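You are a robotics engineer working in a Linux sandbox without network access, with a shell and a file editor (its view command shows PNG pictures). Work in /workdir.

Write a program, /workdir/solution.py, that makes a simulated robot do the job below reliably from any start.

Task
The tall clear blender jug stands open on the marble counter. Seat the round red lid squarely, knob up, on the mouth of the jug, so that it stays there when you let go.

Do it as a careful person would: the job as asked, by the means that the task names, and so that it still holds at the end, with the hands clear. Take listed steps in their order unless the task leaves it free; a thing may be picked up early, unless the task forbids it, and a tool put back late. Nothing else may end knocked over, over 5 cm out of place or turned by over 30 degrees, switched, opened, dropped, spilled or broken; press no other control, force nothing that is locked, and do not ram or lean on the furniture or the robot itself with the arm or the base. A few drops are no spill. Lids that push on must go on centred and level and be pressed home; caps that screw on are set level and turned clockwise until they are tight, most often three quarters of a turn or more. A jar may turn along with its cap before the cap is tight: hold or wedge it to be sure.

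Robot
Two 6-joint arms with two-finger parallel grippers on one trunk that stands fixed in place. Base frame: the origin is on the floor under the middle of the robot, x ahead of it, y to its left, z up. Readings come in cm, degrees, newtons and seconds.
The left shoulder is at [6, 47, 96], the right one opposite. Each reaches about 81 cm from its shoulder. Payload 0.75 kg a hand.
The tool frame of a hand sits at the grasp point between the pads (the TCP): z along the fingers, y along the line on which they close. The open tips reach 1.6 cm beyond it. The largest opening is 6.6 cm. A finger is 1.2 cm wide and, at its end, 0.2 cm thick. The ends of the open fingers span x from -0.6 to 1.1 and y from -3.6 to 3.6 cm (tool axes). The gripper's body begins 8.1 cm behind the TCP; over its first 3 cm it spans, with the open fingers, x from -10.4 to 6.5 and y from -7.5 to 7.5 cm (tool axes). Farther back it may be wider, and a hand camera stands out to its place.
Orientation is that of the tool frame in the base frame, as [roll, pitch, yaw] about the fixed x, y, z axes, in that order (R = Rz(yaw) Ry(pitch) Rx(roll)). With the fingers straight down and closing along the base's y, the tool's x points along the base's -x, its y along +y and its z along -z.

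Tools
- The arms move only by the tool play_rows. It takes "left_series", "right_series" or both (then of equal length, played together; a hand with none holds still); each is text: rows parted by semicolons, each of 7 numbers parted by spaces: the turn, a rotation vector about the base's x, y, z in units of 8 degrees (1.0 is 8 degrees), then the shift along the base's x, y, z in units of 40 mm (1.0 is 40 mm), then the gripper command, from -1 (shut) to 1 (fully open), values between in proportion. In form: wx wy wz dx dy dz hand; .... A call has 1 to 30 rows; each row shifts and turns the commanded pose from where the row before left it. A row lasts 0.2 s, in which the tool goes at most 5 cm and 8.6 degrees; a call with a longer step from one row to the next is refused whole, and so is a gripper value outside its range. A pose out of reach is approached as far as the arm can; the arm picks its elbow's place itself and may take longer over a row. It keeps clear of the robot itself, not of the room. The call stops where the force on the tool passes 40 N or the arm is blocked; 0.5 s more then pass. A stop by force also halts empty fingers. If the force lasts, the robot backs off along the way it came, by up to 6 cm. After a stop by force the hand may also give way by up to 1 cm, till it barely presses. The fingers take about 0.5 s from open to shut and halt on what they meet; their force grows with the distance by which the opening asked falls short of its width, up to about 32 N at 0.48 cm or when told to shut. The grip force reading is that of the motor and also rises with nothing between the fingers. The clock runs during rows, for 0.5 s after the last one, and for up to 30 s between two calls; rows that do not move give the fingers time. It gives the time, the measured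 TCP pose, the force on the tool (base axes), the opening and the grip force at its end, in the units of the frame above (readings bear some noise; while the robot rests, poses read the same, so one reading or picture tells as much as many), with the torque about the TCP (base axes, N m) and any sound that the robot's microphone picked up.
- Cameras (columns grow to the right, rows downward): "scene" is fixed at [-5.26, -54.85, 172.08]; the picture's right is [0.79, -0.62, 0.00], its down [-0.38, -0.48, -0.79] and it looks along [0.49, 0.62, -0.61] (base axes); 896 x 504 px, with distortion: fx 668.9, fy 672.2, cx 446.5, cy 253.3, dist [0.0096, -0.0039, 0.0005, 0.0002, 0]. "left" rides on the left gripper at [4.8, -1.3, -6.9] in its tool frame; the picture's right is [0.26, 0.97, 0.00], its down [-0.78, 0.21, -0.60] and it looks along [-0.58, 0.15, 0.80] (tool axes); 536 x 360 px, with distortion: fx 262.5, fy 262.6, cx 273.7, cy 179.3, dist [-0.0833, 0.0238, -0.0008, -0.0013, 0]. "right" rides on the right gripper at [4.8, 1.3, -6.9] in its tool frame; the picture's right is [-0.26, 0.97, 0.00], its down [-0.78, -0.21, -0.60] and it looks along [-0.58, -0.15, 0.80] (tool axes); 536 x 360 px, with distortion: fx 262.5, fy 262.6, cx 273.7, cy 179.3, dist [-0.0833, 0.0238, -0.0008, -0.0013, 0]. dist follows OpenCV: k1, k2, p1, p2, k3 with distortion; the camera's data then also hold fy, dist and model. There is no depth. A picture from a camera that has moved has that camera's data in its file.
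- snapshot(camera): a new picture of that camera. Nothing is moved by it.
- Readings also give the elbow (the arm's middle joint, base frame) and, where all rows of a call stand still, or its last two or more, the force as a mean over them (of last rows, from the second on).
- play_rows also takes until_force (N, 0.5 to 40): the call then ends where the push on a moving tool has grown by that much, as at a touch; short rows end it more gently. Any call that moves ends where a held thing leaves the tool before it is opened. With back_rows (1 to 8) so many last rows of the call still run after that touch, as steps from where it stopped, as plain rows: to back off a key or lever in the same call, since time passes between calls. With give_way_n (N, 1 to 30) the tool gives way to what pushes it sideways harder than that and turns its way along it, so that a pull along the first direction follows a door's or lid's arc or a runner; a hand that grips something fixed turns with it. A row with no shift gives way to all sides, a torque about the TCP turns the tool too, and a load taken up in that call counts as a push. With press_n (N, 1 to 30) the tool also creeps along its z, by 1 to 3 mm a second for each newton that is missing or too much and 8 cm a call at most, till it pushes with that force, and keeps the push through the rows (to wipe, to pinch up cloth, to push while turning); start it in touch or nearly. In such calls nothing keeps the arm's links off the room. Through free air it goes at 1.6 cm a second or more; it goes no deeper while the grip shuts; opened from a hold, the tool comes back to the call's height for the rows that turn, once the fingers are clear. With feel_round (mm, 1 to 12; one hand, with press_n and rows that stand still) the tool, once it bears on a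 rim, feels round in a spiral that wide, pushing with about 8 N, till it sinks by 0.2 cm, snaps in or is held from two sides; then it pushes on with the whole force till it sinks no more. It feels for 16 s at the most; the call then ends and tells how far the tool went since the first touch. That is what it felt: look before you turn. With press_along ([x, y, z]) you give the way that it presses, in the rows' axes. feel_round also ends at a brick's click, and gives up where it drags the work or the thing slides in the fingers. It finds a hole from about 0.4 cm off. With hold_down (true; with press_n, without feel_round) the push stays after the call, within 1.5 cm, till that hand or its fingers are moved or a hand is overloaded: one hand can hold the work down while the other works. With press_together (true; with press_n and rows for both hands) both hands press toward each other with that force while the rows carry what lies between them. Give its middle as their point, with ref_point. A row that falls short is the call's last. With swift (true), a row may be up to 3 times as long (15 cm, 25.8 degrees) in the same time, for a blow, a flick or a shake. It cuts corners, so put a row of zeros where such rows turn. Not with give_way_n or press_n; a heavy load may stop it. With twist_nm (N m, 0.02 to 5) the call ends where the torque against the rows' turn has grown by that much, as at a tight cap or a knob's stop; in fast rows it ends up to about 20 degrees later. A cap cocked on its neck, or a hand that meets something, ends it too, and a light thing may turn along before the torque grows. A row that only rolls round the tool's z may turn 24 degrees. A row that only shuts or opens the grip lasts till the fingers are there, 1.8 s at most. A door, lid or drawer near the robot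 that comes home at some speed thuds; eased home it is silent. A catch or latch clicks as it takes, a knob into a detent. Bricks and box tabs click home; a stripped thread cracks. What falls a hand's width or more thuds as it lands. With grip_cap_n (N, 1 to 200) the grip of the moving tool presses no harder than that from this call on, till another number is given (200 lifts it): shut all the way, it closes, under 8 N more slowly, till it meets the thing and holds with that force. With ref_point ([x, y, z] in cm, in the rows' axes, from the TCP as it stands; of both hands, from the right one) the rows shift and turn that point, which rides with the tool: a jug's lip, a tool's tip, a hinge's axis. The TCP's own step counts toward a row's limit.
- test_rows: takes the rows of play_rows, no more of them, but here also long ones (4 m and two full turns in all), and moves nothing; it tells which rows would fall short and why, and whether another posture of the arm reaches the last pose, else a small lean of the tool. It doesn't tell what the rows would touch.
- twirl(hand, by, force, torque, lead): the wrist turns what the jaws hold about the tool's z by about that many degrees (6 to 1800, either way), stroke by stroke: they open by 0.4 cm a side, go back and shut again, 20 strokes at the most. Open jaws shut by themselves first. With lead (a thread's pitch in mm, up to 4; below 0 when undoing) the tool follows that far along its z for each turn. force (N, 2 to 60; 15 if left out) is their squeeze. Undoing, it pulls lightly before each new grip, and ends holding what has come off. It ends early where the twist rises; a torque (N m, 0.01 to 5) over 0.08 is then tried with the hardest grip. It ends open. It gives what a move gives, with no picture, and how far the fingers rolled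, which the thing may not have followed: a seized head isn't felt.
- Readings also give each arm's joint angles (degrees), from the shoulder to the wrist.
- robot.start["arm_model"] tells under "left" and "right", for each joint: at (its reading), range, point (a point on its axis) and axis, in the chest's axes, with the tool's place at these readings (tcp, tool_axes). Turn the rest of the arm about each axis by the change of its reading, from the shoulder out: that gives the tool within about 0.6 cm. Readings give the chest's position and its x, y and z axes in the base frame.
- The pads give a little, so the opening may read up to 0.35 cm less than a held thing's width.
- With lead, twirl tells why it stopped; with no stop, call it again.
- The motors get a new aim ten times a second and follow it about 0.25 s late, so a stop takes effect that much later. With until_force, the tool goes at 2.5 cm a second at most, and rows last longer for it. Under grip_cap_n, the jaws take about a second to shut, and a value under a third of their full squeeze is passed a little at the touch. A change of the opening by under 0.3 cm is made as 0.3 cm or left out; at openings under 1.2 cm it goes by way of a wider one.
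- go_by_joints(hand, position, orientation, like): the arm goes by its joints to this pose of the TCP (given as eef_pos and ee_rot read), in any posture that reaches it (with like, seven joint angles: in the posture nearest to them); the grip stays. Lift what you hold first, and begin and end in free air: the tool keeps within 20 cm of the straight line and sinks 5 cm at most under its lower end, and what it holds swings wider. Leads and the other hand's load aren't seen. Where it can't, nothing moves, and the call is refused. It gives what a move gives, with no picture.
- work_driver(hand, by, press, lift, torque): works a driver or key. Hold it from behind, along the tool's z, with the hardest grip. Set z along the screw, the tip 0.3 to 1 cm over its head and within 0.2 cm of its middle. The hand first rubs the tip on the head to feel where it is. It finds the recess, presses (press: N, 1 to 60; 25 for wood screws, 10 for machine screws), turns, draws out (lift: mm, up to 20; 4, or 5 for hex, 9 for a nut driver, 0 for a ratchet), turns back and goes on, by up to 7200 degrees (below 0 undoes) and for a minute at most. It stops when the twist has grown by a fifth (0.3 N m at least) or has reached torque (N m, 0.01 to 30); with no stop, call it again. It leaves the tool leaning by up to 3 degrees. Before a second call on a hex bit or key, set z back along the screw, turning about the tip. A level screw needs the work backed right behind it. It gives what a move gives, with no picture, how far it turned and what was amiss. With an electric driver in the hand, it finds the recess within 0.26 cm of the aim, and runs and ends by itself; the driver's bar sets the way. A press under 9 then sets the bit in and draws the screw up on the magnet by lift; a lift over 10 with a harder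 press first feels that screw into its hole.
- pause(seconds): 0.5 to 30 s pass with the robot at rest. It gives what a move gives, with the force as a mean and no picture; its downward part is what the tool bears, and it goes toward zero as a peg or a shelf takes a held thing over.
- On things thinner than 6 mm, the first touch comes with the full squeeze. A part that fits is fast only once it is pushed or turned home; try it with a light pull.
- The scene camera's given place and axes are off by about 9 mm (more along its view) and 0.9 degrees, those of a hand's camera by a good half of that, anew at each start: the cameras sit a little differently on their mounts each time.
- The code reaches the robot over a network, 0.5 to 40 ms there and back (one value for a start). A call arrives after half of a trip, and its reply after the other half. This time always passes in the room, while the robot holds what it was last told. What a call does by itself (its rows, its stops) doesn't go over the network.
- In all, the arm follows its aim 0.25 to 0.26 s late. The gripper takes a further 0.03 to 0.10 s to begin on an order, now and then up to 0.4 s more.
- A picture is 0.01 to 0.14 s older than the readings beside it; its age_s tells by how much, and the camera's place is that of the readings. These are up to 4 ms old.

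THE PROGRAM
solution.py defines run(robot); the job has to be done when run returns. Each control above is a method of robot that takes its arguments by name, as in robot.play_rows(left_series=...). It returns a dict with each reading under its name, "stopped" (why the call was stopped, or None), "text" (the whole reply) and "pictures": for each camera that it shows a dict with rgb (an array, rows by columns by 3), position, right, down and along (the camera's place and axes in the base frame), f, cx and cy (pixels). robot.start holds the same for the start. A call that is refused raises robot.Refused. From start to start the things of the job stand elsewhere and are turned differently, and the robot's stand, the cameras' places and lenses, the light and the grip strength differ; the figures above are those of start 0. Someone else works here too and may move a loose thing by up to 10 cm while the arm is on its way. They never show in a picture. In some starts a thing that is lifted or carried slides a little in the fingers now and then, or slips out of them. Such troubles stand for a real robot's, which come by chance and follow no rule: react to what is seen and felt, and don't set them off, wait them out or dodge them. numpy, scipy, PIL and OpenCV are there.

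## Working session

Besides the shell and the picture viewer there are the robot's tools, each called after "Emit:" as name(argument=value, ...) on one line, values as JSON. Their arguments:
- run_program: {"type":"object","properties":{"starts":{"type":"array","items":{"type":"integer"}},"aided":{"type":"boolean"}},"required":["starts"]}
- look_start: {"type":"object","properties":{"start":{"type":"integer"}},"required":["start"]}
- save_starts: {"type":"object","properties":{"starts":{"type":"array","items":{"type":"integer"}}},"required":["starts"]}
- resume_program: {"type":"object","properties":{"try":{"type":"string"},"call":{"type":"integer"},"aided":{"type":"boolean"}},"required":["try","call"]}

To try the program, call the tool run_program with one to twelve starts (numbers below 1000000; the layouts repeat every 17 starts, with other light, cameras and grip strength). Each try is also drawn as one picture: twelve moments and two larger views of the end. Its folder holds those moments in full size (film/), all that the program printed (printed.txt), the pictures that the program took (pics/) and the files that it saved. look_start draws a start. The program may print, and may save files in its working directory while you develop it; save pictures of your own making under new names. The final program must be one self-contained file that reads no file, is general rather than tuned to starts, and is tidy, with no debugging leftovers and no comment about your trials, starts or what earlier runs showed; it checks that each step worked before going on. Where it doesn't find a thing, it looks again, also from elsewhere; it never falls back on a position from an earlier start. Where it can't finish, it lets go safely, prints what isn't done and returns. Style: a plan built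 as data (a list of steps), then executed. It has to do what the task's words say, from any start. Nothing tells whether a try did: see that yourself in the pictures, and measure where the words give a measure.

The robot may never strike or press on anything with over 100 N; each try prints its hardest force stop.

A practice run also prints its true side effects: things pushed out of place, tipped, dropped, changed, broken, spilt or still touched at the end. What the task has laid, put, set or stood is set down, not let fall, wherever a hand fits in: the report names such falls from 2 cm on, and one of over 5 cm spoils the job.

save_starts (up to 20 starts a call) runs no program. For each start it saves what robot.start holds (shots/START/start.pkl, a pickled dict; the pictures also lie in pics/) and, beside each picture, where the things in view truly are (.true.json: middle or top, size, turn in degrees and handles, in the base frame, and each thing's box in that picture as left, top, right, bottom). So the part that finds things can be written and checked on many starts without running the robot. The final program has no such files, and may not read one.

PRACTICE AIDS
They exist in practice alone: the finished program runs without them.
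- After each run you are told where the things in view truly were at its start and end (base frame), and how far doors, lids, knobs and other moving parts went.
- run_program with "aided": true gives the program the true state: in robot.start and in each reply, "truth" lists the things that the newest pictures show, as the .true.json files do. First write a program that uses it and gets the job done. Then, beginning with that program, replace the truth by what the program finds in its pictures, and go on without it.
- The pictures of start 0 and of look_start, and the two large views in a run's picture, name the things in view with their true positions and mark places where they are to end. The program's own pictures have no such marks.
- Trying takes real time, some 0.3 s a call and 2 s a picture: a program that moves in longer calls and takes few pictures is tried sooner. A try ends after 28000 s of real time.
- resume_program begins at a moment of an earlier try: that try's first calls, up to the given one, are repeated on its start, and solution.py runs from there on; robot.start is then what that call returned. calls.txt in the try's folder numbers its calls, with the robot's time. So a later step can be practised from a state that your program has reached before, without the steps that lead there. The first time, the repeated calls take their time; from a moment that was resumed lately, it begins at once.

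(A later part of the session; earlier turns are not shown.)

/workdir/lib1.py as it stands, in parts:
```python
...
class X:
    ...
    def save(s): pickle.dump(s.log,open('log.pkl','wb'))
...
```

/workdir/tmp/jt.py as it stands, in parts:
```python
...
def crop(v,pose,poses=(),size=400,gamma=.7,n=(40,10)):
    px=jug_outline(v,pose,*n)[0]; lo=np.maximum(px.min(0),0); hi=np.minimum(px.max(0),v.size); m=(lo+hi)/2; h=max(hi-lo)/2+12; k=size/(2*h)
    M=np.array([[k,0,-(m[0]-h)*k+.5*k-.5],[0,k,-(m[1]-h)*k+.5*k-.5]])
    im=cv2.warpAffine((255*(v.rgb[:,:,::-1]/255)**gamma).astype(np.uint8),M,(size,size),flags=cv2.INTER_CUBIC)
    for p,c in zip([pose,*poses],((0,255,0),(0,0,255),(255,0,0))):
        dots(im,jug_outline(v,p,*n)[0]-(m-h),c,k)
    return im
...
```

Emit:
run_program(starts=[414,415,416,417,418,419,420,421,422,423,424,425])

```text
start 414: the program ran to its end; ended at 123 s after 113 calls; force stops 0; side effects: none; picture: runs/033_start414/film.png
truly, at the start (base frame, cm): blender lid middle [38.8, -19.9, 92.0], turned -101.0 degrees; blender jug middle [42.0, 1.6, 100.3], turned 169.0 degrees; wine bottle cap middle [40.5, -49.5, 121.1], turned -90.0 degrees; wine bottle middle [40.5, -49.5, 106.3], turned -90.0 degrees; kitchen roll middle [40.0, -37.0, 102.7], turned -90.0 degrees; wine cooler middle [40.5, -49.5, 99.5], turned -90.0 degrees; kitchen roll stand middle [40.0, -37.0, 106.7], turned -90.0 degrees; air fryer timer middle [54.7, -49.5, 114.0], turned to 0.0 degrees (shut 0.0, open 240.0); mini oven door middle [53.3, 41.2, 106.1], turned to 0.0 degrees (shut 0.0, open 80.0); air fryer heat dial middle [54.7, -39.5, 114.0], turned to 0.0 degrees (shut 0.0, open 270.0); pale green towel middle [40.3, 41.5, 90.7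], its own corners [[31.8, 63.2, 90.7], [31.8, 19.8, 90.7], [48.8, 19.9, 90.7], [48.7, 63.1, 90.7]], 100% lying open; white tray middle [40.3, 42.5, 91.3], turned -90.0 degrees; sandwich press switch middle [56.0, 30.0, 119.1], turned to -0.0 degrees (shut 0.0, open 20.0); microwave start key middle [52.6, -24.8, 106.5], slid to -0.0 (shut 0.0, open 0.3); microwave stop key middle [52.6, -24.8, 102.5], slid to -0.0 (shut 0.0, open 0.3); mini oven heat dial middle [52.2, 20.7, 111.0], turned to 0.0 degrees (shut 0.0, open 250.0)
truly, at the end (base frame, cm): blender lid middle [42.5, 3.4, 112.5], turned -46.0 degrees; blender jug middle [42.1, 1.5, 100.3], turned 168.0 degrees; kitchen roll middle [40.0, -37.0, 102.7], turned -90.0 degrees; kitchen roll stand middle [40.0, -37.0, 106.7], turned -90.0 degrees; wine bottle cap middle [40.5, -49.5, 121.1], turned -90.0 degrees; wine bottle middle [40.5, -49.5, 106.3], turned -90.0 degrees; pale green towel middle [40.3, 41.5, 90.7], its own corners [[31.8, 63.2, 90.7], [31.8, 19.8, 90.7], [48.8, 19.9, 90.7], [48.7, 63.1, 90.7]], 100% lying open; wine cooler middle [40.5, -49.5, 99.5], turned -90.0 degrees; white tray middle [40.3, 42.5, 91.3], turned -90.0 degrees; mini oven heat dial middle [52.2, 20.7, 111.0], turned to 0.0 degrees (shut 0.0, open 250.0); microwave start key middle [52.6, -24.8, 106.5], slid to -0.0 (shut 0.0, open 0.3); mini oven mode dial middle [52.2, 20.7, 104.0], turned to 0.0 degrees (shut 0.0, open 120.0); microwave stop key middle [52.6, -24.8, 102.5], slid to -0.0 (shut 0.0, open 0.3); air fryer heat dial middle [54.7, -39.5, 114.0], turned to 0.0 degrees (shut 0.0, open 270.0); mini oven timer middle [52.2, 20.7, 97.0], turned to 0.0 degrees (shut 0.0, open 240.0); microwave time dial middle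 [52.2, -24.8, 95.8], turned to 0.0 degrees (shut 0.0, open 300.0)
truly, parts that move: air fryer timer turns from 0 (shut) to 240 (open) degrees: 0 at the start, 0 to 0 on the way, 0 at the end; mini oven door turns from 0 (shut) to 80 (open) degrees: 0 at the start, 0 to 0 on the way, 0 at the end; air fryer heat dial turns from 0 (shut) to 270 (open) degrees: 0 at the start, 0 to 0 on the way, 0 at the end; sandwich press switch turns from 0 (shut) to 20 (open) degrees: -0 at the start, -0 to -0 on the way, -0 at the end; microwave start key slides from 0 (shut) to 3 (open) mm: -0 at the start, -0 to -0 on the way, -0 at the end; microwave stop key slides from 0 (shut) to 3 (open) mm: -0 at the start, -0 to -0 on the way, -0 at the end; mini oven heat dial turns from 0 (shut) to 250 (open) degrees: 0 at the start, 0 to 0 on the way, 0 at the end; mini oven mode dial turns from 0 (shut) to 120 (open) degrees: 0 at the start, 0 to 0 on the way, 0 at the end
Could not take the lid: the lid has moved.
The lid is pressed home on the jug.

start 415: the program ran to its end; ended at 148 s after 143 calls; force stops 0; side effects: none; picture: runs/033_start415/film.png
truly, at the start (base frame, cm): blender lid middle [48.6, -7.3, 92.0], turned 86.0 degrees; blender jug middle [47.9, 8.0, 100.3], turned -90.0 degrees; wine bottle cap middle [45.5, -44.5, 121.1], turned -90.0 degrees; wine bottle middle [45.5, -44.5, 106.3], turned -90.0 degrees; wine cooler middle [45.5, -44.5, 99.5], turned -90.0 degrees; kitchen roll middle [45.0, -32.0, 102.7], turned -90.0 degrees; kitchen roll stand middle [45.0, -32.0, 106.7], turned -90.0 degrees; pale green towel middle [45.3, 46.5, 90.7], its own corners [[36.8, 68.2, 90.7], [36.8, 24.8, 90.7], [53.8, 24.9, 90.7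], [53.7, 68.1, 90.7]], 100% lying open; white tray middle [45.3, 47.5, 91.3], turned -90.0 degrees; air fryer timer middle [59.7, -44.5, 114.0], turned to 0.0 degrees (shut 0.0, open 240.0); mini oven door middle [58.3, 46.2, 106.1], turned to 0.0 degrees (shut 0.0, open 80.0); air fryer heat dial middle [59.7, -34.5, 114.0], turned to 0.0 degrees (shut 0.0, open 270.0); sandwich press switch middle [61.0, 35.0, 119.1], turned to -0.0 degrees (shut 0.0, open 20.0); microwave start key middle [57.6, -19.8, 106.5], slid to -0.0 (shut 0.0, open 0.3); microwave stop key middle [57.6, -19.8, 102.5], slid to -0.0 (shut 0.0, open 0.3); sandwich press lid middle [70.0, 42.5, 124.1], turned to -0.0 degrees (shut 0.0, open 48.0)
truly, at the end (base frame, cm): blender lid middle [46.0, 8.0, 112.5], turned 67.0 degrees; blender jug middle [47.9, 8.0, 100.3], turned -90.0 degrees; kitchen roll middle [45.0, -32.0, 102.7], turned -90.0 degrees; kitchen roll stand middle [45.0, -32.0, 106.7], turned -90.0 degrees; wine bottle cap middle [45.5, -44.5, 121.1], turned -90.0 degrees; wine bottle middle [45.5, -44.5, 106.3], turned -90.0 degrees; wine cooler middle [45.5, -44.5, 99.5], turned -90.0 degrees
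truly, parts that move: air fryer timer turns from 0 (shut) to 240 (open) degrees: 0 at the start, 0 to 0 on the way, 0 at the end; mini oven door turns from 0 (shut) to 80 (open) degrees: 0 at the start, 0 to 0 on the way, 0 at the end; air fryer heat dial turns from 0 (shut) to 270 (open) degrees: 0 at the start, 0 to 0 on the way, 0 at the end; sandwich press switch turns from 0 (shut) to 20 (open) degrees: -0 at the start, -0 to -0 on the way, -0 at the end; microwave start key slides from 0 (shut) to 3 (open) mm: -0 at the start, -0 to -0 on the way, -0 at the end; microwave stop key slides from 0 (shut) to 3 (open) mm: -0 at the start, -0 to -0 on the way, -0 at the end; sandwich press lid turns from 0 (shut) to 48 (open) degrees: -0 at the start, -0 to -0 on the way, -0 at the end; mini oven timer turns from 0 (shut) to 240 (open) degrees: 0 at the start, 0 to 0 on the way, 0 at the end
The lid is pressed home on the jug.

start 416: the program ran to its end; ended at 102 s after 96 calls; force stops 0; side effects: none; picture: runs/033_start416/film.png
truly, at the start (base frame, cm): blender lid middle [50.8, -8.8, 92.0], turned -173.0 degrees; blender jug middle [50.2, 12.7, 100.3], turned 17.0 degrees; wine bottle cap middle [50.5, -39.5, 121.1], turned -90.0 degrees; wine bottle middle [50.5, -39.5, 106.3], turned -90.0 degrees; wine cooler middle [50.5, -39.5, 99.5], turned -90.0 degrees; kitchen roll middle [50.0, -27.0, 102.7], turned -90.0 degrees; pale green towel middle [50.3, 51.5, 90.7], its own corners [[41.8, 73.2, 90.7], [41.8, 29.8, 90.7], [58.8, 29.9, 90.7], [58.7, 73.1, 90.7]], 100% lying open; white tray middle [50.3, 52.5, 91.3], turned -90.0 degrees; kitchen roll stand middle [50.0, -27.0, 106.7], turned -90.0 degrees; mini oven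 door middle [63.3, 51.2, 106.1], turned to 0.0 degrees (shut 0.0, open 80.0); air fryer timer middle [64.7, -39.5, 114.0], turned to 0.0 degrees (shut 0.0, open 240.0); mini oven heat dial middle [62.2, 30.7, 111.0], turned to 0.0 degrees (shut 0.0, open 250.0); sandwich press switch middle [66.0, 40.0, 119.1], turned to -0.0 degrees (shut 0.0, open 20.0); mini oven mode dial middle [62.2, 30.7, 104.0], turned to 0.0 degrees (shut 0.0, open 120.0); air fryer heat dial middle [64.7, -29.5, 114.0], turned to 0.0 degrees (shut 0.0, open 270.0); mini oven timer middle [62.2, 30.7, 97.0], turned to 0.0 degrees (shut 0.0, open 240.0)
truly, at the end (base frame, cm): blender lid middle [50.8, 10.9, 112.5], turned 173.0 degrees; blender jug middle [50.2, 12.7, 100.3], turned 17.0 degrees; kitchen roll middle [50.0, -27.0, 102.7], turned -90.0 degrees; wine bottle cap middle [50.5, -39.5, 121.1], turned -90.0 degrees; wine bottle middle [50.5, -39.5, 106.3], turned -90.0 degrees; kitchen roll stand middle [50.0, -27.0, 106.7], turned -90.0 degrees; wine cooler middle [50.5, -39.5, 99.5], turned -90.0 degrees
truly, parts that move: mini oven door turns from 0 (shut) to 80 (open) degrees: 0 at the start, 0 to 0 on the way, 0 at the end; air fryer timer turns from 0 (shut) to 240 (open) degrees: 0 at the start, 0 to 0 on the way, 0 at the end; mini oven heat dial turns from 0 (shut) to 250 (open) degrees: 0 at the start, 0 to 0 on the way, 0 at the end; sandwich press switch turns from 0 (shut) to 20 (open) degrees: -0 at the start, -0 to -0 on the way, -0 at the end; mini oven mode dial turns from 0 (shut) to 120 (open) degrees: 0 at the start, 0 to 0 on the way, 0 at the end; air fryer heat dial turns from 0 (shut) to 270 (open) degrees: 0 at the start, 0 to 0 on the way, 0 at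 the end; mini oven timer turns from 0 (shut) to 240 (open) degrees: 0 at the start, 0 to 0 on the way, 0 at the end; microwave door turns from 0 (shut) to 92 (open) degrees: 0 at the start, 0 to 0 on the way, 0 at the end
The lid is pressed home on the jug.

start 417: the program ran to its end; ended at 174 s after 174 calls; force stops 0; side effects: none; picture: runs/033_start417/film.png
truly, at the start (base frame, cm): blender lid middle [45.5, -10.0, 92.0], turned 130.0 degrees; blender jug middle [46.4, 14.9, 100.3], turned 147.0 degrees; wine bottle cap middle [45.5, -39.5, 121.1], turned -90.0 degrees; wine bottle middle [45.5, -39.5, 106.3], turned -90.0 degrees; wine cooler middle [45.5, -39.5, 99.5], turned -90.0 degrees; kitchen roll middle [45.0, -27.0, 102.7], turned -90.0 degrees; pale green towel middle [45.3, 51.5, 90.7], its own corners [[36.8, 73.2, 90.7], [36.8, 29.8, 90.7], [53.8, 29.9, 90.7], [53.7, 73.1, 90.7]], 100% lying open; white tray middle [45.3, 52.5, 91.3], turned -90.0 degrees; mini oven door middle [58.3, 51.2, 106.1], turned to 0.0 degrees (shut 0.0, open 80.0); air fryer timer middle [59.7, -39.5, 114.0], turned to 0.0 degrees (shut 0.0, open 240.0); sandwich press switch middle [61.0, 40.0, 119.1], turned to -0.0 degrees (shut 0.0, open 20.0); mini oven heat dial middle [57.2, 30.7, 111.0], turned to 0.0 degrees (shut 0.0, open 250.0); kitchen roll stand middle [45.0, -27.0, 106.7], turned -90.0 degrees; mini oven mode dial middle [57.2, 30.7, 104.0], turned to 0.0 degrees (shut 0.0, open 120.0); air fryer heat dial middle [59.7, -29.5, 114.0], turned to 0.0 degrees (shut 0.0, open 270.0); mini oven timer middle [57.2, 30.7, 97.0], turned to 0.0 degrees (shut 0.0, open 240.0)
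truly, at the end (base frame, cm): blender lid middle [47.5, 16.6, 112.5], turned 117.0 degrees; blender jug middle [46.5, 15.0, 100.3], turned 148.0 degrees; kitchen roll middle [45.0, -27.0, 102.7], turned -90.0 degrees; wine bottle cap middle [45.5, -39.5, 121.1], turned -90.0 degrees; wine bottle middle [45.5, -39.5, 106.3], turned -90.0 degrees; kitchen roll stand middle [45.0, -27.0, 106.7], turned -90.0 degrees; wine cooler middle [45.5, -39.5, 99.5], turned -90.0 degrees
truly, parts that move: mini oven door turns from 0 (shut) to 80 (open) degrees: 0 at the start, 0 to 0 on the way, 0 at the end; air fryer timer turns from 0 (shut) to 240 (open) degrees: 0 at the start, 0 to 0 on the way, 0 at the end; sandwich press switch turns from 0 (shut) to 20 (open) degrees: -0 at the start, -0 to -0 on the way, -0 at the end; mini oven heat dial turns from 0 (shut) to 250 (open) degrees: 0 at the start, 0 to 0 on the way, 0 at the end; mini oven mode dial turns from 0 (shut) to 120 (open) degrees: 0 at the start, 0 to 0 on the way, 0 at the end; air fryer heat dial turns from 0 (shut) to 270 (open) degrees: 0 at the start, 0 to 0 on the way, 0 at the end; mini oven timer turns from 0 (shut) to 240 (open) degrees: 0 at the start, 0 to 0 on the way, 0 at the end; sandwich press lid turns from 0 (shut) to 48 (open) degrees: -0 at the start, -0 to -0 on the way, -0 at the end
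Could not raise the lid: the left arm stopped in row 4 (left hand): the held thing left the tool; the commanded pose is now the measured one.
The lid is pressed home on the jug.

start 418: the program ran to its end; ended at 91 s after 87 calls; force stops 0; side effects: none; picture: runs/033_start418/film.png
truly, at the start (base frame, cm): blender lid middle [36.3, -9.2, 92.0], turned -163.0 degrees; blender jug middle [34.7, 12.0, 100.3], turned -65.0 degrees; wine bottle cap middle [35.5, -44.5, 121.1], turned -90.0 degrees; wine bottle middle [35.5, -44.5, 106.3], turned -90.0 degrees; wine cooler middle [35.5, -44.5, 99.5], turned -90.0 degrees; air fryer timer middle [49.7, -44.5, 114.0], turned to 0.0 degrees (shut 0.0, open 240.0); kitchen roll middle [35.0, -32.0, 102.7], turned -90.0 degrees; mini oven door middle [48.3, 46.2, 106.1], turned to 0.0 degrees (shut 0.0, open 80.0); air fryer heat dial middle [49.7, -34.5, 114.0], turned to 0.0 degrees (shut 0.0, open 270.0); sandwich press switch middle [51.0, 35.0, 119.1], turned to -0.0 degrees (shut 0.0, open 20.0); kitchen roll stand middle [35.0, -32.0, 106.7], turned -90.0 degrees; pale green towel middle [35.3, 46.5, 90.7], its own corners [[26.8, 68.2, 90.7], [26.8, 24.8, 90.7], [43.8, 24.9, 90.7], [43.7, 68.1, 90.7]], 100% lying open; white tray middle [35.3, 47.5, 91.3], turned -90.0 degrees; mini oven heat dial middle [47.2, 25.7, 111.0], turned to 0.0 degrees (shut 0.0, open 250.0); mini oven mode dial middle [47.2, 25.7, 104.0], turned to 0.0 degrees (shut 0.0, open 120.0); sandwich press lid middle [60.0, 42.5, 124.1], turned to -0.0 degrees (shut 0.0, open 48.0)
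truly, at the end (base frame, cm): blender lid middle [33.0, 11.2, 112.5], turned -100.0 degrees; blender jug middle [34.8, 12.0, 100.3], turned -65.0 degrees; kitchen roll middle [35.0, -32.0, 102.7], turned -90.0 degrees; kitchen roll stand middle [35.0, -32.0, 106.7], turned -90.0 degrees; wine bottle cap middle [35.5, -44.5, 121.1], turned -90.0 degrees; wine bottle middle [35.5, -44.5, 106.3], turned -90.0 degrees; wine cooler middle [35.5, -44.5, 99.5], turned -90.0 degrees; mini oven heat dial middle [47.2, 25.7, 111.0], turned to 0.0 degrees (shut 0.0, open 250.0); mini oven mode dial middle [47.2, 25.7, 104.0], turned to 0.0 degrees (shut 0.0, open 120.0); pale green towel middle [35.3, 46.5, 90.7], its own corners [[26.8, 68.2, 90.7], [26.8, 24.8, 90.7], [43.8, 24.9, 90.7], [43.7, 68.1, 90.7]], 100% lying open; white tray middle [35.3, 47.5, 91.3], turned -90.0 degrees; mini oven timer middle [47.2, 25.7, 97.0], turned to 0.0 degrees (shut 0.0, open 240.0); microwave start key middle [47.6, -19.8, 106.5], slid to -0.0 (shut 0.0, open 0.3); air fryer heat dial middle [49.7, -34.5, 114.0], turned to 0.0 degrees (shut 0.0, open 270.0); microwave stop key middle [47.6, -19.8, 102.5], slid to -0.0 (shut 0.0, open 0.3); sandwich press switch middle [51.0, 35.0, 119.1], turned to -0.0 degrees (shut 0.0, open 20.0)
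truly, parts that move: air fryer timer turns from 0 (shut) to 240 (open) degrees: 0 at the start, 0 to 0 on the way, 0 at the end; mini oven door turns from 0 (shut) to 80 (open) degrees: 0 at the start, 0 to 0 on the way, 0 at the end; air fryer heat dial turns from 0 (shut) to 270 (open) degrees: 0 at the start, 0 to 0 on the way, 0 at the end; sandwich press switch turns from 0 (shut) to 20 (open) degrees: -0 at the start, -0 to -0 on the way, -0 at the end; mini oven heat dial turns from 0 (shut) to 250 (open) degrees: 0 at the start, 0 to 0 on the way, 0 at the end; mini oven mode dial turns from 0 (shut) to 120 (open) degrees: 0 at the start, 0 to 0 on the way, 0 at the end; sandwich press lid turns from 0 (shut) to 48 (open) degrees: -0 at the start, -0 to -0 on the way, -0 at the end; microwave start key slides from 0 (shut) to 3 (open) mm: -0 at the start, -0 to -0 on the way, -0 at the end
The lid is pressed home on the jug.

start 419: the program ran to its end; ended at 162 s after 148 calls; force stops 0; side effects: none; picture: runs/033_start419/film.png
truly, at the start (base frame, cm): blender lid middle [48.9, -16.4, 92.0], turned -93.0 degrees; blender jug middle [43.1, 6.4, 100.3], turned 97.0 degrees; wine bottle cap middle [45.5, -44.5, 121.1], turned -90.0 degrees; wine bottle middle [45.5, -44.5, 106.3], turned -90.0 degrees; wine cooler middle [45.5, -44.5, 99.5], turned -90.0 degrees; kitchen roll middle [45.0, -32.0, 102.7], turned -90.0 degrees; kitchen roll stand middle [45.0, -32.0, 106.7], turned -90.0 degrees; pale green towel middle [45.3, 46.5, 90.7], its own corners [[36.8, 68.2, 90.7], [36.8, 24.8, 90.7], [53.8, 24.9, 90.7], [53.7, 68.1, 90.7]], 100% lying open; white tray middle [45.3, 47.5, 91.3], turned -90.0 degrees; air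 fryer timer middle [59.7, -44.5, 114.0], turned to 0.0 degrees (shut 0.0, open 240.0); mini oven door middle [58.3, 46.2, 106.1], turned to 0.0 degrees (shut 0.0, open 80.0); air fryer heat dial middle [59.7, -34.5, 114.0], turned to 0.0 degrees (shut 0.0, open 270.0); mini oven heat dial middle [57.2, 25.7, 111.0], turned to 0.0 degrees (shut 0.0, open 250.0); microwave start key middle [57.6, -19.8, 106.5], slid to -0.0 (shut 0.0, open 0.3); microwave stop key middle [57.6, -19.8, 102.5], slid to -0.0 (shut 0.0, open 0.3); sandwich press lid middle [70.0, 42.5, 124.1], turned to -0.0 degrees (shut 0.0, open 48.0)
truly, at the end (base frame, cm): blender lid middle [45.1, 6.7, 112.5], turned -42.0 degrees; blender jug middle [43.1, 6.5, 100.3], turned 96.0 degrees; kitchen roll middle [45.0, -32.0, 102.7], turned -90.0 degrees; kitchen roll stand middle [45.0, -32.0, 106.7], turned -90.0 degrees; wine bottle cap middle [45.5, -44.5, 121.1], turned -90.0 degrees; wine bottle middle [45.5, -44.5, 106.3], turned -90.0 degrees; wine cooler middle [45.5, -44.5, 99.5], turned -90.0 degrees; pale green towel middle [45.3, 46.5, 90.7], its own corners [[36.8, 68.2, 90.7], [36.8, 24.8, 90.7], [53.8, 24.9, 90.7], [53.7, 68.1, 90.7]], 100% lying open; white tray middle [45.3, 47.5, 91.3], turned -90.0 degrees
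truly, parts that move: air fryer timer turns from 0 (shut) to 240 (open) degrees: 0 at the start, 0 to 0 on the way, 0 at the end; mini oven door turns from 0 (shut) to 80 (open) degrees: 0 at the start, 0 to 0 on the way, 0 at the end; air fryer heat dial turns from 0 (shut) to 270 (open) degrees: 0 at the start, 0 to 0 on the way, 0 at the end; mini oven heat dial turns from 0 (shut) to 250 (open) degrees: 0 at the start, 0 to 0 on the way, 0 at the end; microwave start key slides from 0 (shut) to 3 (open) mm: -0 at the start, -0 to -0 on the way, -0 at the end; microwave stop key slides from 0 (shut) to 3 (open) mm: -0 at the start, -0 to -0 on the way, -0 at the end; sandwich press lid turns from 0 (shut) to 48 (open) degrees: -0 at the start, -0 to -0 on the way, -0 at the end; mini oven timer turns from 0 (shut) to 240 (open) degrees: 0 at the start, 0 to 0 on the way, 0 at the end
Could not raise the lid: the right arm stopped in row 1 (right hand): the held thing left the tool; the commanded pose is now the measured one.
Could not take the lid: the right arm stopped in row 3 (right hand): the held thing left the tool; the commanded pose is now the measured one.
The lid is pressed home on the jug.

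start 420: the program ran to its end; ended at 128 s after 117 calls; force stops 0; side effects: none; picture: runs/033_start420/film.png
truly, at the start (base frame, cm): blender lid middle [42.3, -17.0, 92.0], turned 179.0 degrees; blender jug middle [41.6, 7.3, 100.3], turned -179.0 degrees; wine bottle cap middle [45.5, -49.5, 121.1], turned -90.0 degrees; wine bottle middle [45.5, -49.5, 106.3], turned -90.0 degrees; kitchen roll middle [45.0, -37.0, 102.7], turned -90.0 degrees; wine cooler middle [45.5, -49.5, 99.5], turned -90.0 degrees; kitchen roll stand middle [45.0, -37.0, 106.7], turned -90.0 degrees; air fryer timer middle [59.7, -49.5, 114.0], turned to 0.0 degrees (shut 0.0, open 240.0); pale green towel middle [45.3, 41.5, 90.7], its own corners [[36.8, 63.2, 90.7], [36.8, 19.8, 90.7], [53.8, 19.9, 90.7], [53.7, 63.1, 90.7]], 100% lying open; white tray middle [45.3, 42.5, 91.3], turned -90.0 degrees; mini oven door middle [58.3, 41.2, 106.1], turned to 0.0 degrees (shut 0.0, open 80.0); air fryer heat dial middle [59.7, -39.5, 114.0], turned to 0.0 degrees (shut 0.0, open 270.0); sandwich press switch middle [61.0, 30.0, 119.1], turned to -0.0 degrees (shut 0.0, open 20.0); microwave start key middle [57.6, -24.8, 106.5], slid to -0.0 (shut 0.0, open 0.3); microwave stop key middle [57.6, -24.8, 102.5], slid to -0.0 (shut 0.0, open 0.3); mini oven heat dial middle [57.2, 20.7, 111.0], turned to 0.0 degrees (shut 0.0, open 250.0)
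truly, at the end (base frame, cm): blender lid middle [41.6, 9.3, 112.5], turned -130.0 degrees; blender jug middle [41.6, 7.3, 100.3], turned -179.0 degrees; kitchen roll middle [45.0, -37.0, 102.7], turned -90.0 degrees; kitchen roll stand middle [45.0, -37.0, 106.7], turned -90.0 degrees; wine bottle cap middle [45.5, -49.5, 121.1], turned -90.0 degrees; wine bottle middle [45.5, -49.5, 106.3], turned -90.0 degrees; wine cooler middle [45.5, -49.5, 99.5], turned -90.0 degrees; pale green towel middle [45.3, 41.5, 90.7], its own corners [[36.8, 63.2, 90.7], [36.8, 19.8, 90.7], [53.8, 19.9, 90.7], [53.7, 63.1, 90.7]], 100% lying open; white tray middle [45.3, 42.5, 91.3], turned -90.0 degrees
truly, parts that move: air fryer timer turns from 0 (shut) to 240 (open) degrees: 0 at the start, 0 to 0 on the way, 0 at the end; mini oven door turns from 0 (shut) to 80 (open) degrees: 0 at the start, 0 to 0 on the way, 0 at the end; air fryer heat dial turns from 0 (shut) to 270 (open) degrees: 0 at the start, 0 to 0 on the way, 0 at the end; sandwich press switch turns from 0 (shut) to 20 (open) degrees: -0 at the start, -0 to -0 on the way, -0 at the end; microwave start key slides from 0 (shut) to 3 (open) mm: -0 at the start, -0 to -0 on the way, -0 at the end; microwave stop key slides from 0 (shut) to 3 (open) mm: -0 at the start, -0 to -0 on the way, -0 at the end; mini oven heat dial turns from 0 (shut) to 250 (open) degrees: 0 at the start, 0 to 0 on the way, 0 at the end; water box tap button slides from 0 (shut) to 4 (open) mm: -0 at the start, -0 to -0 on the way, -0 at the end
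Could not take the lid: the lid has moved.
The lid is pressed home on the jug.

start 421: the program ran to its end; ended at 140 s after 143 calls; force stops 1, the hardest at 40 N; side effects: none; picture: runs/033_start421/film.png
truly, at the start (base frame, cm): blender lid middle [43.4, -14.6, 92.0], turned 175.0 degrees; blender jug middle [44.0, 5.2, 100.3], turned 166.0 degrees; wine bottle cap middle [45.5, -49.5, 121.1], turned -90.0 degrees; wine bottle middle [45.5, -49.5, 106.3], turned -90.0 degrees; kitchen roll middle [45.0, -37.0, 102.7], turned -90.0 degrees; wine cooler middle [45.5, -49.5, 99.5], turned -90.0 degrees; kitchen roll stand middle [45.0, -37.0, 106.7], turned -90.0 degrees; pale green towel middle [45.3, 41.5, 90.7], its own corners [[36.8, 63.2, 90.7], [36.8, 19.8, 90.7], [53.8, 19.9, 90.7], [53.7, 63.1, 90.7]], 100% lying open; air fryer timer middle [59.7, -49.5, 114.0], turned to 0.0 degrees (shut 0.0, open 240.0); white tray middle [45.3, 42.5, 91.3], turned -90.0 degrees; mini oven door middle [58.3, 41.2, 106.1], turned to 0.0 degrees (shut 0.0, open 80.0); air fryer heat dial middle [59.7, -39.5, 114.0], turned to 0.0 degrees (shut 0.0, open 270.0); sandwich press switch middle [61.0, 30.0, 119.1], turned to -0.0 degrees (shut 0.0, open 20.0); microwave start key middle [57.6, -24.8, 106.5], slid to -0.0 (shut 0.0, open 0.3); microwave stop key middle [57.6, -24.8, 102.5], slid to -0.0 (shut 0.0, open 0.3); mini oven heat dial middle [57.2, 20.7, 111.0], turned to 0.0 degrees (shut 0.0, open 250.0)
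truly, at the end (base frame, cm): blender lid middle [44.3, 7.1, 112.5], turned -134.0 degrees; blender jug middle [43.9, 5.2, 100.3], turned 167.0 degrees; kitchen roll middle [45.0, -37.0, 102.7], turned -90.0 degrees; kitchen roll stand middle [45.0, -37.0, 106.7], turned -90.0 degrees; wine bottle cap middle [45.5, -49.5, 121.1], turned -90.0 degrees; wine bottle middle [45.5, -49.5, 106.3], turned -90.0 degrees; wine cooler middle [45.5, -49.5, 99.5], turned -90.0 degrees; pale green towel middle [45.3, 41.5, 90.7], its own corners [[36.8, 63.2, 90.7], [36.8, 19.8, 90.7], [53.8, 19.9, 90.7], [53.7, 63.1, 90.7]], 100% lying open; white tray middle [45.3, 42.5, 91.3], turned -90.0 degrees
truly, parts that move: air fryer timer turns from 0 (shut) to 240 (open) degrees: 0 at the start, 0 to 0 on the way, 0 at the end; mini oven door turns from 0 (shut) to 80 (open) degrees: 0 at the start, 0 to 0 on the way, 0 at the end; air fryer heat dial turns from 0 (shut) to 270 (open) degrees: 0 at the start, 0 to 0 on the way, 0 at the end; sandwich press switch turns from 0 (shut) to 20 (open) degrees: -0 at the start, -0 to -0 on the way, -0 at the end; microwave start key slides from 0 (shut) to 3 (open) mm: -0 at the start, -0 to -0 on the way, -0 at the end; microwave stop key slides from 0 (shut) to 3 (open) mm: -0 at the start, -0 to -0 on the way, -0 at the end; mini oven heat dial turns from 0 (shut) to 250 (open) degrees: 0 at the start, 0 to 0 on the way, 0 at the end; mini oven mode dial turns from 0 (shut) to 120 (open) degrees: 0 at the start, 0 to 0 on the way, 0 at the end
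The lid is pressed home on the jug.

start 422: the program ran to its end; ended at 116 s after 116 calls; force stops 0; side effects: none; picture: runs/033_start422/film.png
truly, at the start (base frame, cm): blender lid middle [43.1, -7.5, 92.0], turned -95.0 degrees; blender jug middle [47.8, 11.2, 100.3], turned 167.0 degrees; wine bottle cap middle [45.5, -39.5, 121.1], turned -90.0 degrees; wine bottle middle [45.5, -39.5, 106.3], turned -90.0 degrees; wine cooler middle [45.5, -39.5, 99.5], turned -90.0 degrees; kitchen roll middle [45.0, -27.0, 102.7], turned -90.0 degrees; pale green towel middle [45.3, 51.5, 90.7], its own corners [[36.8, 73.2, 90.7], [36.8, 29.8, 90.7], [53.8, 29.9, 90.7], [53.7, 73.1, 90.7]], 100% lying open; white tray middle [45.3, 52.5, 91.3], turned -90.0 degrees; mini oven door middle [58.3, 51.2, 106.1], turned to 0.0 degrees (shut 0.0, open 80.0); air fryer timer middle [59.7, -39.5, 114.0], turned to 0.0 degrees (shut 0.0, open 240.0); sandwich press switch middle [61.0, 40.0, 119.1], turned to -0.0 degrees (shut 0.0, open 20.0); mini oven heat dial middle [57.2, 30.7, 111.0], turned to 0.0 degrees (shut 0.0, open 250.0); kitchen roll stand middle [45.0, -27.0, 106.7], turned -90.0 degrees; mini oven mode dial middle [57.2, 30.7, 104.0], turned to 0.0 degrees (shut 0.0, open 120.0); air fryer heat dial middle [59.7, -29.5, 114.0], turned to 0.0 degrees (shut 0.0, open 270.0); mini oven timer middle [57.2, 30.7, 97.0], turned to 0.0 degrees (shut 0.0, open 240.0)
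truly, at the end (base frame, cm): blender lid middle [48.1, 13.1, 112.5], turned -123.0 degrees; blender jug middle [47.7, 11.2, 100.3], turned 168.0 degrees; kitchen roll middle [45.0, -27.0, 102.7], turned -90.0 degrees; wine bottle cap middle [45.5, -39.5, 121.1], turned -90.0 degrees; wine bottle middle [45.5, -39.5, 106.3], turned -90.0 degrees; kitchen roll stand middle [45.0, -27.0, 106.7], turned -90.0 degrees; wine cooler middle [45.5, -39.5, 99.5], turned -90.0 degrees
truly, parts that move: mini oven door turns from 0 (shut) to 80 (open) degrees: 0 at the start, 0 to 0 on the way, 0 at the end; air fryer timer turns from 0 (shut) to 240 (open) degrees: 0 at the start, 0 to 0 on the way, 0 at the end; sandwich press switch turns from 0 (shut) to 20 (open) degrees: -0 at the start, -0 to -0 on the way, -0 at the end; mini oven heat dial turns from 0 (shut) to 250 (open) degrees: 0 at the start, 0 to 0 on the way, 0 at the end; mini oven mode dial turns from 0 (shut) to 120 (open) degrees: 0 at the start, 0 to 0 on the way, 0 at the end; air fryer heat dial turns from 0 (shut) to 270 (open) degrees: 0 at the start, 0 to 0 on the way, 0 at the end; mini oven timer turns from 0 (shut) to 240 (open) degrees: 0 at the start, 0 to 0 on the way, 0 at the end; sandwich press lid turns from 0 (shut) to 48 (open) degrees: -0 at the start, -0 to -0 on the way, -0 at the end
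The lid is pressed home on the jug.

start 423: the program ran to its end; ended at 135 s after 134 calls; force stops 0; side effects: none; picture: runs/033_start423/film.png
truly, at the start (base frame, cm): blender lid middle [47.7, -9.7, 92.0], turned 80.0 degrees; blender jug middle [45.6, 7.1, 100.3], turned 96.0 degrees; wine bottle cap middle [45.5, -44.5, 121.1], turned -90.0 degrees; wine bottle middle [45.5, -44.5, 106.3], turned -90.0 degrees; wine cooler middle [45.5, -44.5, 99.5], turned -90.0 degrees; kitchen roll middle [45.0, -32.0, 102.7], turned -90.0 degrees; kitchen roll stand middle [45.0, -32.0, 106.7], turned -90.0 degrees; pale green towel middle [45.3, 46.5, 90.7], its own corners [[36.8, 68.2, 90.7], [36.8, 24.8, 90.7], [53.8, 24.9, 90.7], [53.7, 68.1, 90.7]], 100% lying open; white tray middle [45.3, 47.5, 91.3], turned -90.0 degrees; mini oven door middle [58.3, 46.2, 106.1], turned to 0.0 degrees (shut 0.0, open 80.0); air fryer heat dial middle [59.7, -34.5, 114.0], turned to 0.0 degrees (shut 0.0, open 270.0); sandwich press switch middle [61.0, 35.0, 119.1], turned to -0.0 degrees (shut 0.0, open 20.0); mini oven heat dial middle [57.2, 25.7, 111.0], turned to 0.0 degrees (shut 0.0, open 250.0); mini oven mode dial middle [57.2, 25.7, 104.0], turned to 0.0 degrees (shut 0.0, open 120.0); mini oven timer middle [57.2, 25.7, 97.0], turned to 0.0 degrees (shut 0.0, open 240.0); microwave start key middle [57.6, -19.8, 106.5], slid to -0.0 (shut 0.0, open 0.3)
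truly, at the end (base frame, cm): blender lid middle [47.5, 7.3, 112.5], turned 71.0 degrees; blender jug middle [45.6, 7.1, 100.3], turned 96.0 degrees; kitchen roll middle [45.0, -32.0, 102.7], turned -90.0 degrees; kitchen roll stand middle [45.0, -32.0, 106.7], turned -90.0 degrees; wine bottle cap middle [45.5, -44.5, 121.1], turned -90.0 degrees; wine bottle middle [45.5, -44.5, 106.3], turned -90.0 degrees; wine cooler middle [45.5, -44.5, 99.5], turned -90.0 degrees
truly, parts that move: mini oven door turns from 0 (shut) to 80 (open) degrees: 0 at the start, 0 to 0 on the way, 0 at the end; air fryer heat dial turns from 0 (shut) to 270 (open) degrees: 0 at the start, 0 to 0 on the way, 0 at the end; sandwich press switch turns from 0 (shut) to 20 (open) degrees: -0 at the start, -0 to -0 on the way, -0 at the end; mini oven heat dial turns from 0 (shut) to 250 (open) degrees: 0 at the start, 0 to 0 on the way, 0 at the end; mini oven mode dial turns from 0 (shut) to 120 (open) degrees: 0 at the start, 0 to 0 on the way, 0 at the end; mini oven timer turns from 0 (shut) to 240 (open) degrees: 0 at the start, 0 to 0 on the way, 0 at the end; microwave start key slides from 0 (shut) to 3 (open) mm: -0 at the start, -0 to -0 on the way, -0 at the end; sandwich press lid turns from 0 (shut) to 48 (open) degrees: -0 at the start, -0 to -0 on the way, -0 at the end
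The lid is pressed home on the jug.

start 424: the program ran to its end; ended at 129 s after 118 calls; force stops 0; side effects: none; picture: runs/033_start424/film.png
truly, at the start (base frame, cm): blender lid middle [44.2, -10.6, 92.0], turned 178.0 degrees; blender jug middle [45.5, 9.2, 100.3], turned -16.0 degrees; wine bottle cap middle [45.5, -44.5, 121.1], turned -90.0 degrees; wine bottle middle [45.5, -44.5, 106.3], turned -90.0 degrees; wine cooler middle [45.5, -44.5, 99.5], turned -90.0 degrees; kitchen roll middle [45.0, -32.0, 102.7], turned -90.0 degrees; kitchen roll stand middle [45.0, -32.0, 106.7], turned -90.0 degrees; pale green towel middle [45.3, 46.5, 90.7], its own corners [[36.8, 68.2, 90.7], [36.8, 24.8, 90.7], [53.8, 24.9, 90.7], [53.7, 68.1, 90.7]], 100% lying open; white tray middle [45.3, 47.5, 91.3], turned -90.0 degrees; air fryer timer middle [59.7, -44.5, 114.0], turned to 0.0 degrees (shut 0.0, open 240.0); mini oven door middle [58.3, 46.2, 106.1], turned to 0.0 degrees (shut 0.0, open 80.0); air fryer heat dial middle [59.7, -34.5, 114.0], turned to 0.0 degrees (shut 0.0, open 270.0); sandwich press switch middle [61.0, 35.0, 119.1], turned to -0.0 degrees (shut 0.0, open 20.0); mini oven heat dial middle [57.2, 25.7, 111.0], turned to 0.0 degrees (shut 0.0, open 250.0); mini oven mode dial middle [57.2, 25.7, 104.0], turned to 0.0 degrees (shut 0.0, open 120.0); microwave start key middle [57.6, -19.8, 106.5], slid to -0.0 (shut 0.0, open 0.3)
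truly, at the end (base frame, cm): blender lid middle [45.1, 7.3, 112.5], turned -134.0 degrees; blender jug middle [45.6, 9.1, 100.3], turned -16.0 degrees; kitchen roll middle [45.0, -32.0, 102.7], turned -90.0 degrees; kitchen roll stand middle [45.0, -32.0, 106.7], turned -90.0 degrees; wine bottle cap middle [45.5, -44.5, 121.1], turned -90.0 degrees; wine bottle middle [45.5, -44.5, 106.3], turned -90.0 degrees; wine cooler middle [45.5, -44.5, 99.5], turned -90.0 degrees
truly, parts that move: air fryer timer turns from 0 (shut) to 240 (open) degrees: 0 at the start, 0 to 0 on the way, 0 at the end; mini oven door turns from 0 (shut) to 80 (open) degrees: 0 at the start, 0 to 0 on the way, 0 at the end; air fryer heat dial turns from 0 (shut) to 270 (open) degrees: 0 at the start, 0 to 0 on the way, 0 at the end; sandwich press switch turns from 0 (shut) to 20 (open) degrees: -0 at the start, -0 to -0 on the way, -0 at the end; mini oven heat dial turns from 0 (shut) to 250 (open) degrees: 0 at the start, 0 to 0 on the way, 0 at the end; mini oven mode dial turns from 0 (shut) to 120 (open) degrees: 0 at the start, 0 to 0 on the way, 0 at the end; microwave start key slides from 0 (shut) to 3 (open) mm: -0 at the start, -0 to -0 on the way, -0 at the end; sandwich press lid turns from 0 (shut) to 48 (open) degrees: -0 at the start, -0 to -0 on the way, -0 at the end
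Could not take the lid: the lid has moved.
The lid is pressed home on the jug.

start 425: the program ran to its end; ended at 168 s after 170 calls; force stops 1, the hardest at 40 N; side effects: none; picture: runs/033_start425/film.png
truly, at the start (base frame, cm): blender lid middle [51.0, -15.4, 92.0], turned 15.0 degrees; blender jug middle [48.8, 10.1, 100.3], turned -175.0 degrees; wine bottle cap middle [50.5, -44.5, 121.1], turned -90.0 degrees; wine bottle middle [50.5, -44.5, 106.3], turned -90.0 degrees; wine cooler middle [50.5, -44.5, 99.5], turned -90.0 degrees; kitchen roll middle [50.0, -32.0, 102.7], turned -90.0 degrees; kitchen roll stand middle [50.0, -32.0, 106.7], turned -90.0 degrees; pale green towel middle [50.3, 46.5, 90.7], its own corners [[41.8, 68.2, 90.7], [41.8, 24.8, 90.7], [58.8, 24.9, 90.7], [58.7, 68.1, 90.7]], 100% lying open; white tray middle [50.3, 47.5, 91.3], turned -90.0 degrees; air fryer timer middle [64.7, -44.5, 114.0], turned to 0.0 degrees (shut 0.0, open 240.0); mini oven door middle [63.3, 46.2, 106.1], turned to 0.0 degrees (shut 0.0, open 80.0); air fryer heat dial middle [64.7, -34.5, 114.0], turned to 0.0 degrees (shut 0.0, open 270.0); sandwich press switch middle [66.0, 35.0, 119.1], turned to -0.0 degrees (shut 0.0, open 20.0); mini oven heat dial middle [62.2, 25.7, 111.0], turned to 0.0 degrees (shut 0.0, open 250.0); mini oven mode dial middle [62.2, 25.7, 104.0], turned to 0.0 degrees (shut 0.0, open 120.0); mini oven timer middle [62.2, 25.7, 97.0], turned to 0.0 degrees (shut 0.0, open 240.0)
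truly, at the end (base frame, cm): blender lid middle [48.5, 12.1, 112.5], turned -9.0 degrees; blender jug middle [48.6, 10.1, 100.3], turned -175.0 degrees; kitchen roll middle [50.0, -32.0, 102.7], turned -90.0 degrees; kitchen roll stand middle [50.0, -32.0, 106.7], turned -90.0 degrees; wine bottle cap middle [50.5, -44.5, 121.1], turned -90.0 degrees; wine bottle middle [50.5, -44.5, 106.3], turned -90.0 degrees
truly, parts that move: air fryer timer turns from 0 (shut) to 240 (open) degrees: 0 at the start, 0 to 0 on the way, 0 at the end; mini oven door turns from 0 (shut) to 80 (open) degrees: 0 at the start, 0 to 0 on the way, 0 at the end; air fryer heat dial turns from 0 (shut) to 270 (open) degrees: 0 at the start, 0 to 0 on the way, 0 at the end; sandwich press switch turns from 0 (shut) to 20 (open) degrees: -0 at the start, -0 to -0 on the way, -0 at the end; mini oven heat dial turns from 0 (shut) to 250 (open) degrees: 0 at the start, 0 to 0 on the way, 0 at the end; mini oven mode dial turns from 0 (shut) to 120 (open) degrees: 0 at the start, 0 to 0 on the way, 0 at the end; mini oven timer turns from 0 (shut) to 240 (open) degrees: 0 at the start, 0 to 0 on the way, 0 at the end; water box tap button slides from 0 (shut) to 4 (open) mm: -0 at the start, -0 to -0 on the way, -0 at the end
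The lid is pressed home on the jug.
```

```bash
cd /workdir && md5sum solution.py runs/033_start425/solution.py && python3 - <<'EOF'
import numpy as np,glob
from PIL import Image,ImageDraw
D={414:(42.5,3.4,42.1,1.5,168),415:(46.0,8.0,47.9,8.0,-90),416:(50.8,10.9,50.2,12.7,17),417:(47.5,16.6,46.5,15.0,148),418:(33.0,11.2,34.8,12.0,-65),419:(45.1,6.7,43.1,6.5,96),420:(41.6,9.3,41.6,7.3,-179),421:(44.3,7.1,43.9,5.2,167),422:(48.1,13.1,47.7,11.2,168),423:(47.5,7.3,45.6,7.1,96),424:(45.1,7.3,45.6,9.1,-16),425:(48.5,12.1,48.6,10.1,-175)}
W=Image.new('RGB',(1600,3*225*2))
for i,(k,(a,b,c,d,y)) in enumerate(D.items()):
    y=np.radians(y); print(k,round(float(np.linalg.norm(np.array([a,b])-(np.array([c,d])-1.95*np.array([-np.sin(y),np.cos(y)])))),2),end='; ')
    f=Image.open(f'runs/033_start{k}/film.png').crop((960,410,1280,590)).resize((400,225)); ImageDraw.Draw(f).text((4,4),str(k),fill='yellow'); W.paste(f,(400*(i%4),225*(i//4)))
    p=sorted(glob.glob(f'runs/033_start{k}/pics/*.png'))[-1]; f=Image.open(p).rotate(180).resize((335,225)); ImageDraw.Draw(f).text((4,4),str(k),fill='yellow'); W.paste(f,(400*(i%4),675+225*(i//4)))
W.save('tmp/ends33.png')
EOF
echo; for s in 421 425; do echo "== $s"; grep -v "play_rows$\|snapshot$" runs/033_start$s/calls.txt | head; ls runs/033_start$s/pics | grep png | tail -22 | tr '\n' ' '; echo; done
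```

```text
593f63e93f6a71642aaa1a2f5a26e0ed  solution.py
593f63e93f6a71642aaa1a2f5a26e0ed  runs/033_start425/solution.py
414 0.01; 415 0.05; 416 0.07; 417 0.06; 418 0.04; 419 0.06; 420 0.06; 421 0.04; 422 0.01; 423 0.04; 424 0.08; 425 0.09; 
== 421
027_right.png 029_right.png 031_right.png 034_right.png 036_right.png 038_right.png 040_right.png 043_right.png 045_left.png 046_left.png 052_left.png 055_left.png 063_left.png 108_left.png 109_right.png 112_right.png 113_left.png 114_left.png 121_left.png 123_left.png 126_left.png 163_left.png 
== 425
057_left.png 065_left.png 067_left.png 069_left.png 071_left.png 074_left.png 076_left.png 078_left.png 081_left.png 083_right.png 084_right.png 093_right.png 096_right.png 102_right.png 144_right.png 145_left.png 147_left.png 148_right.png 149_right.png 152_right.png 159_right.png 192_right.png 
```

View /workdir/tmp/ends33.png

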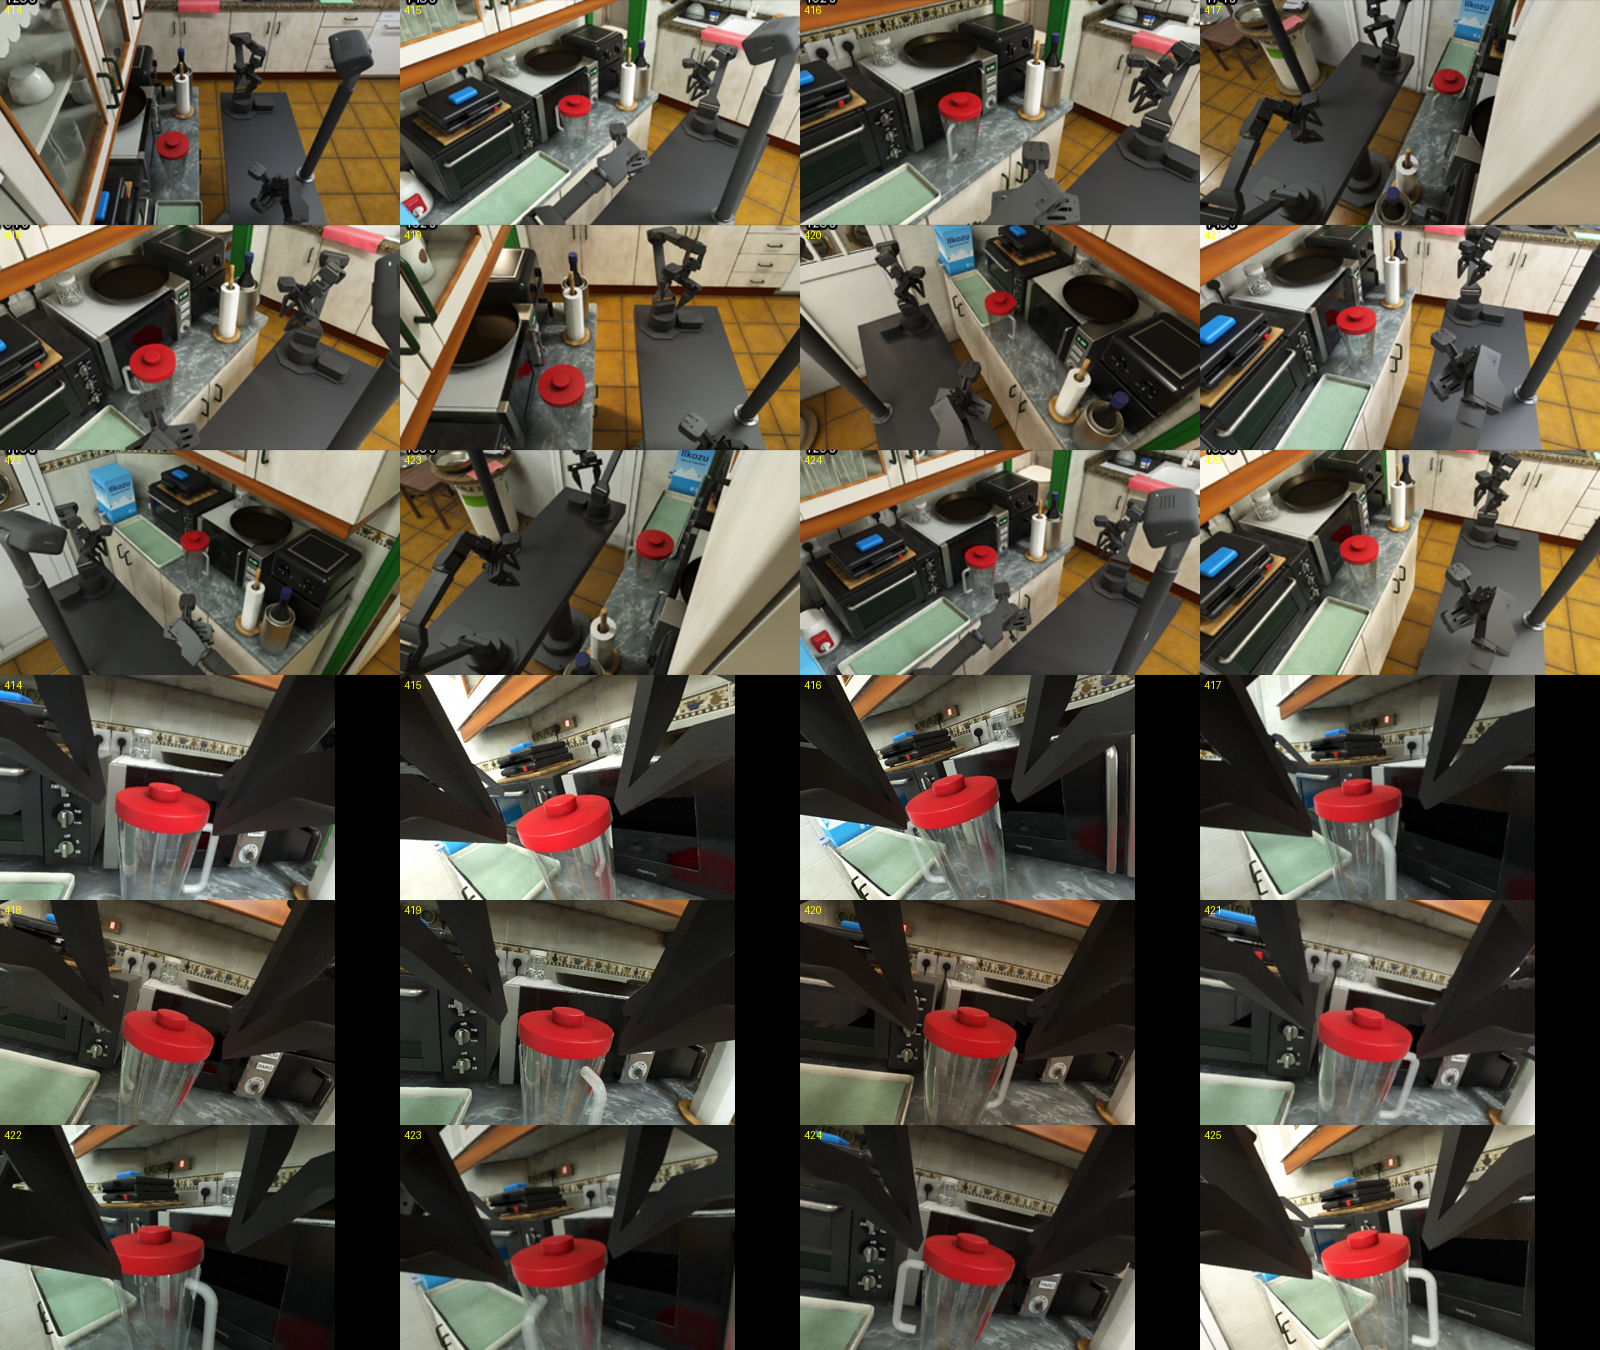

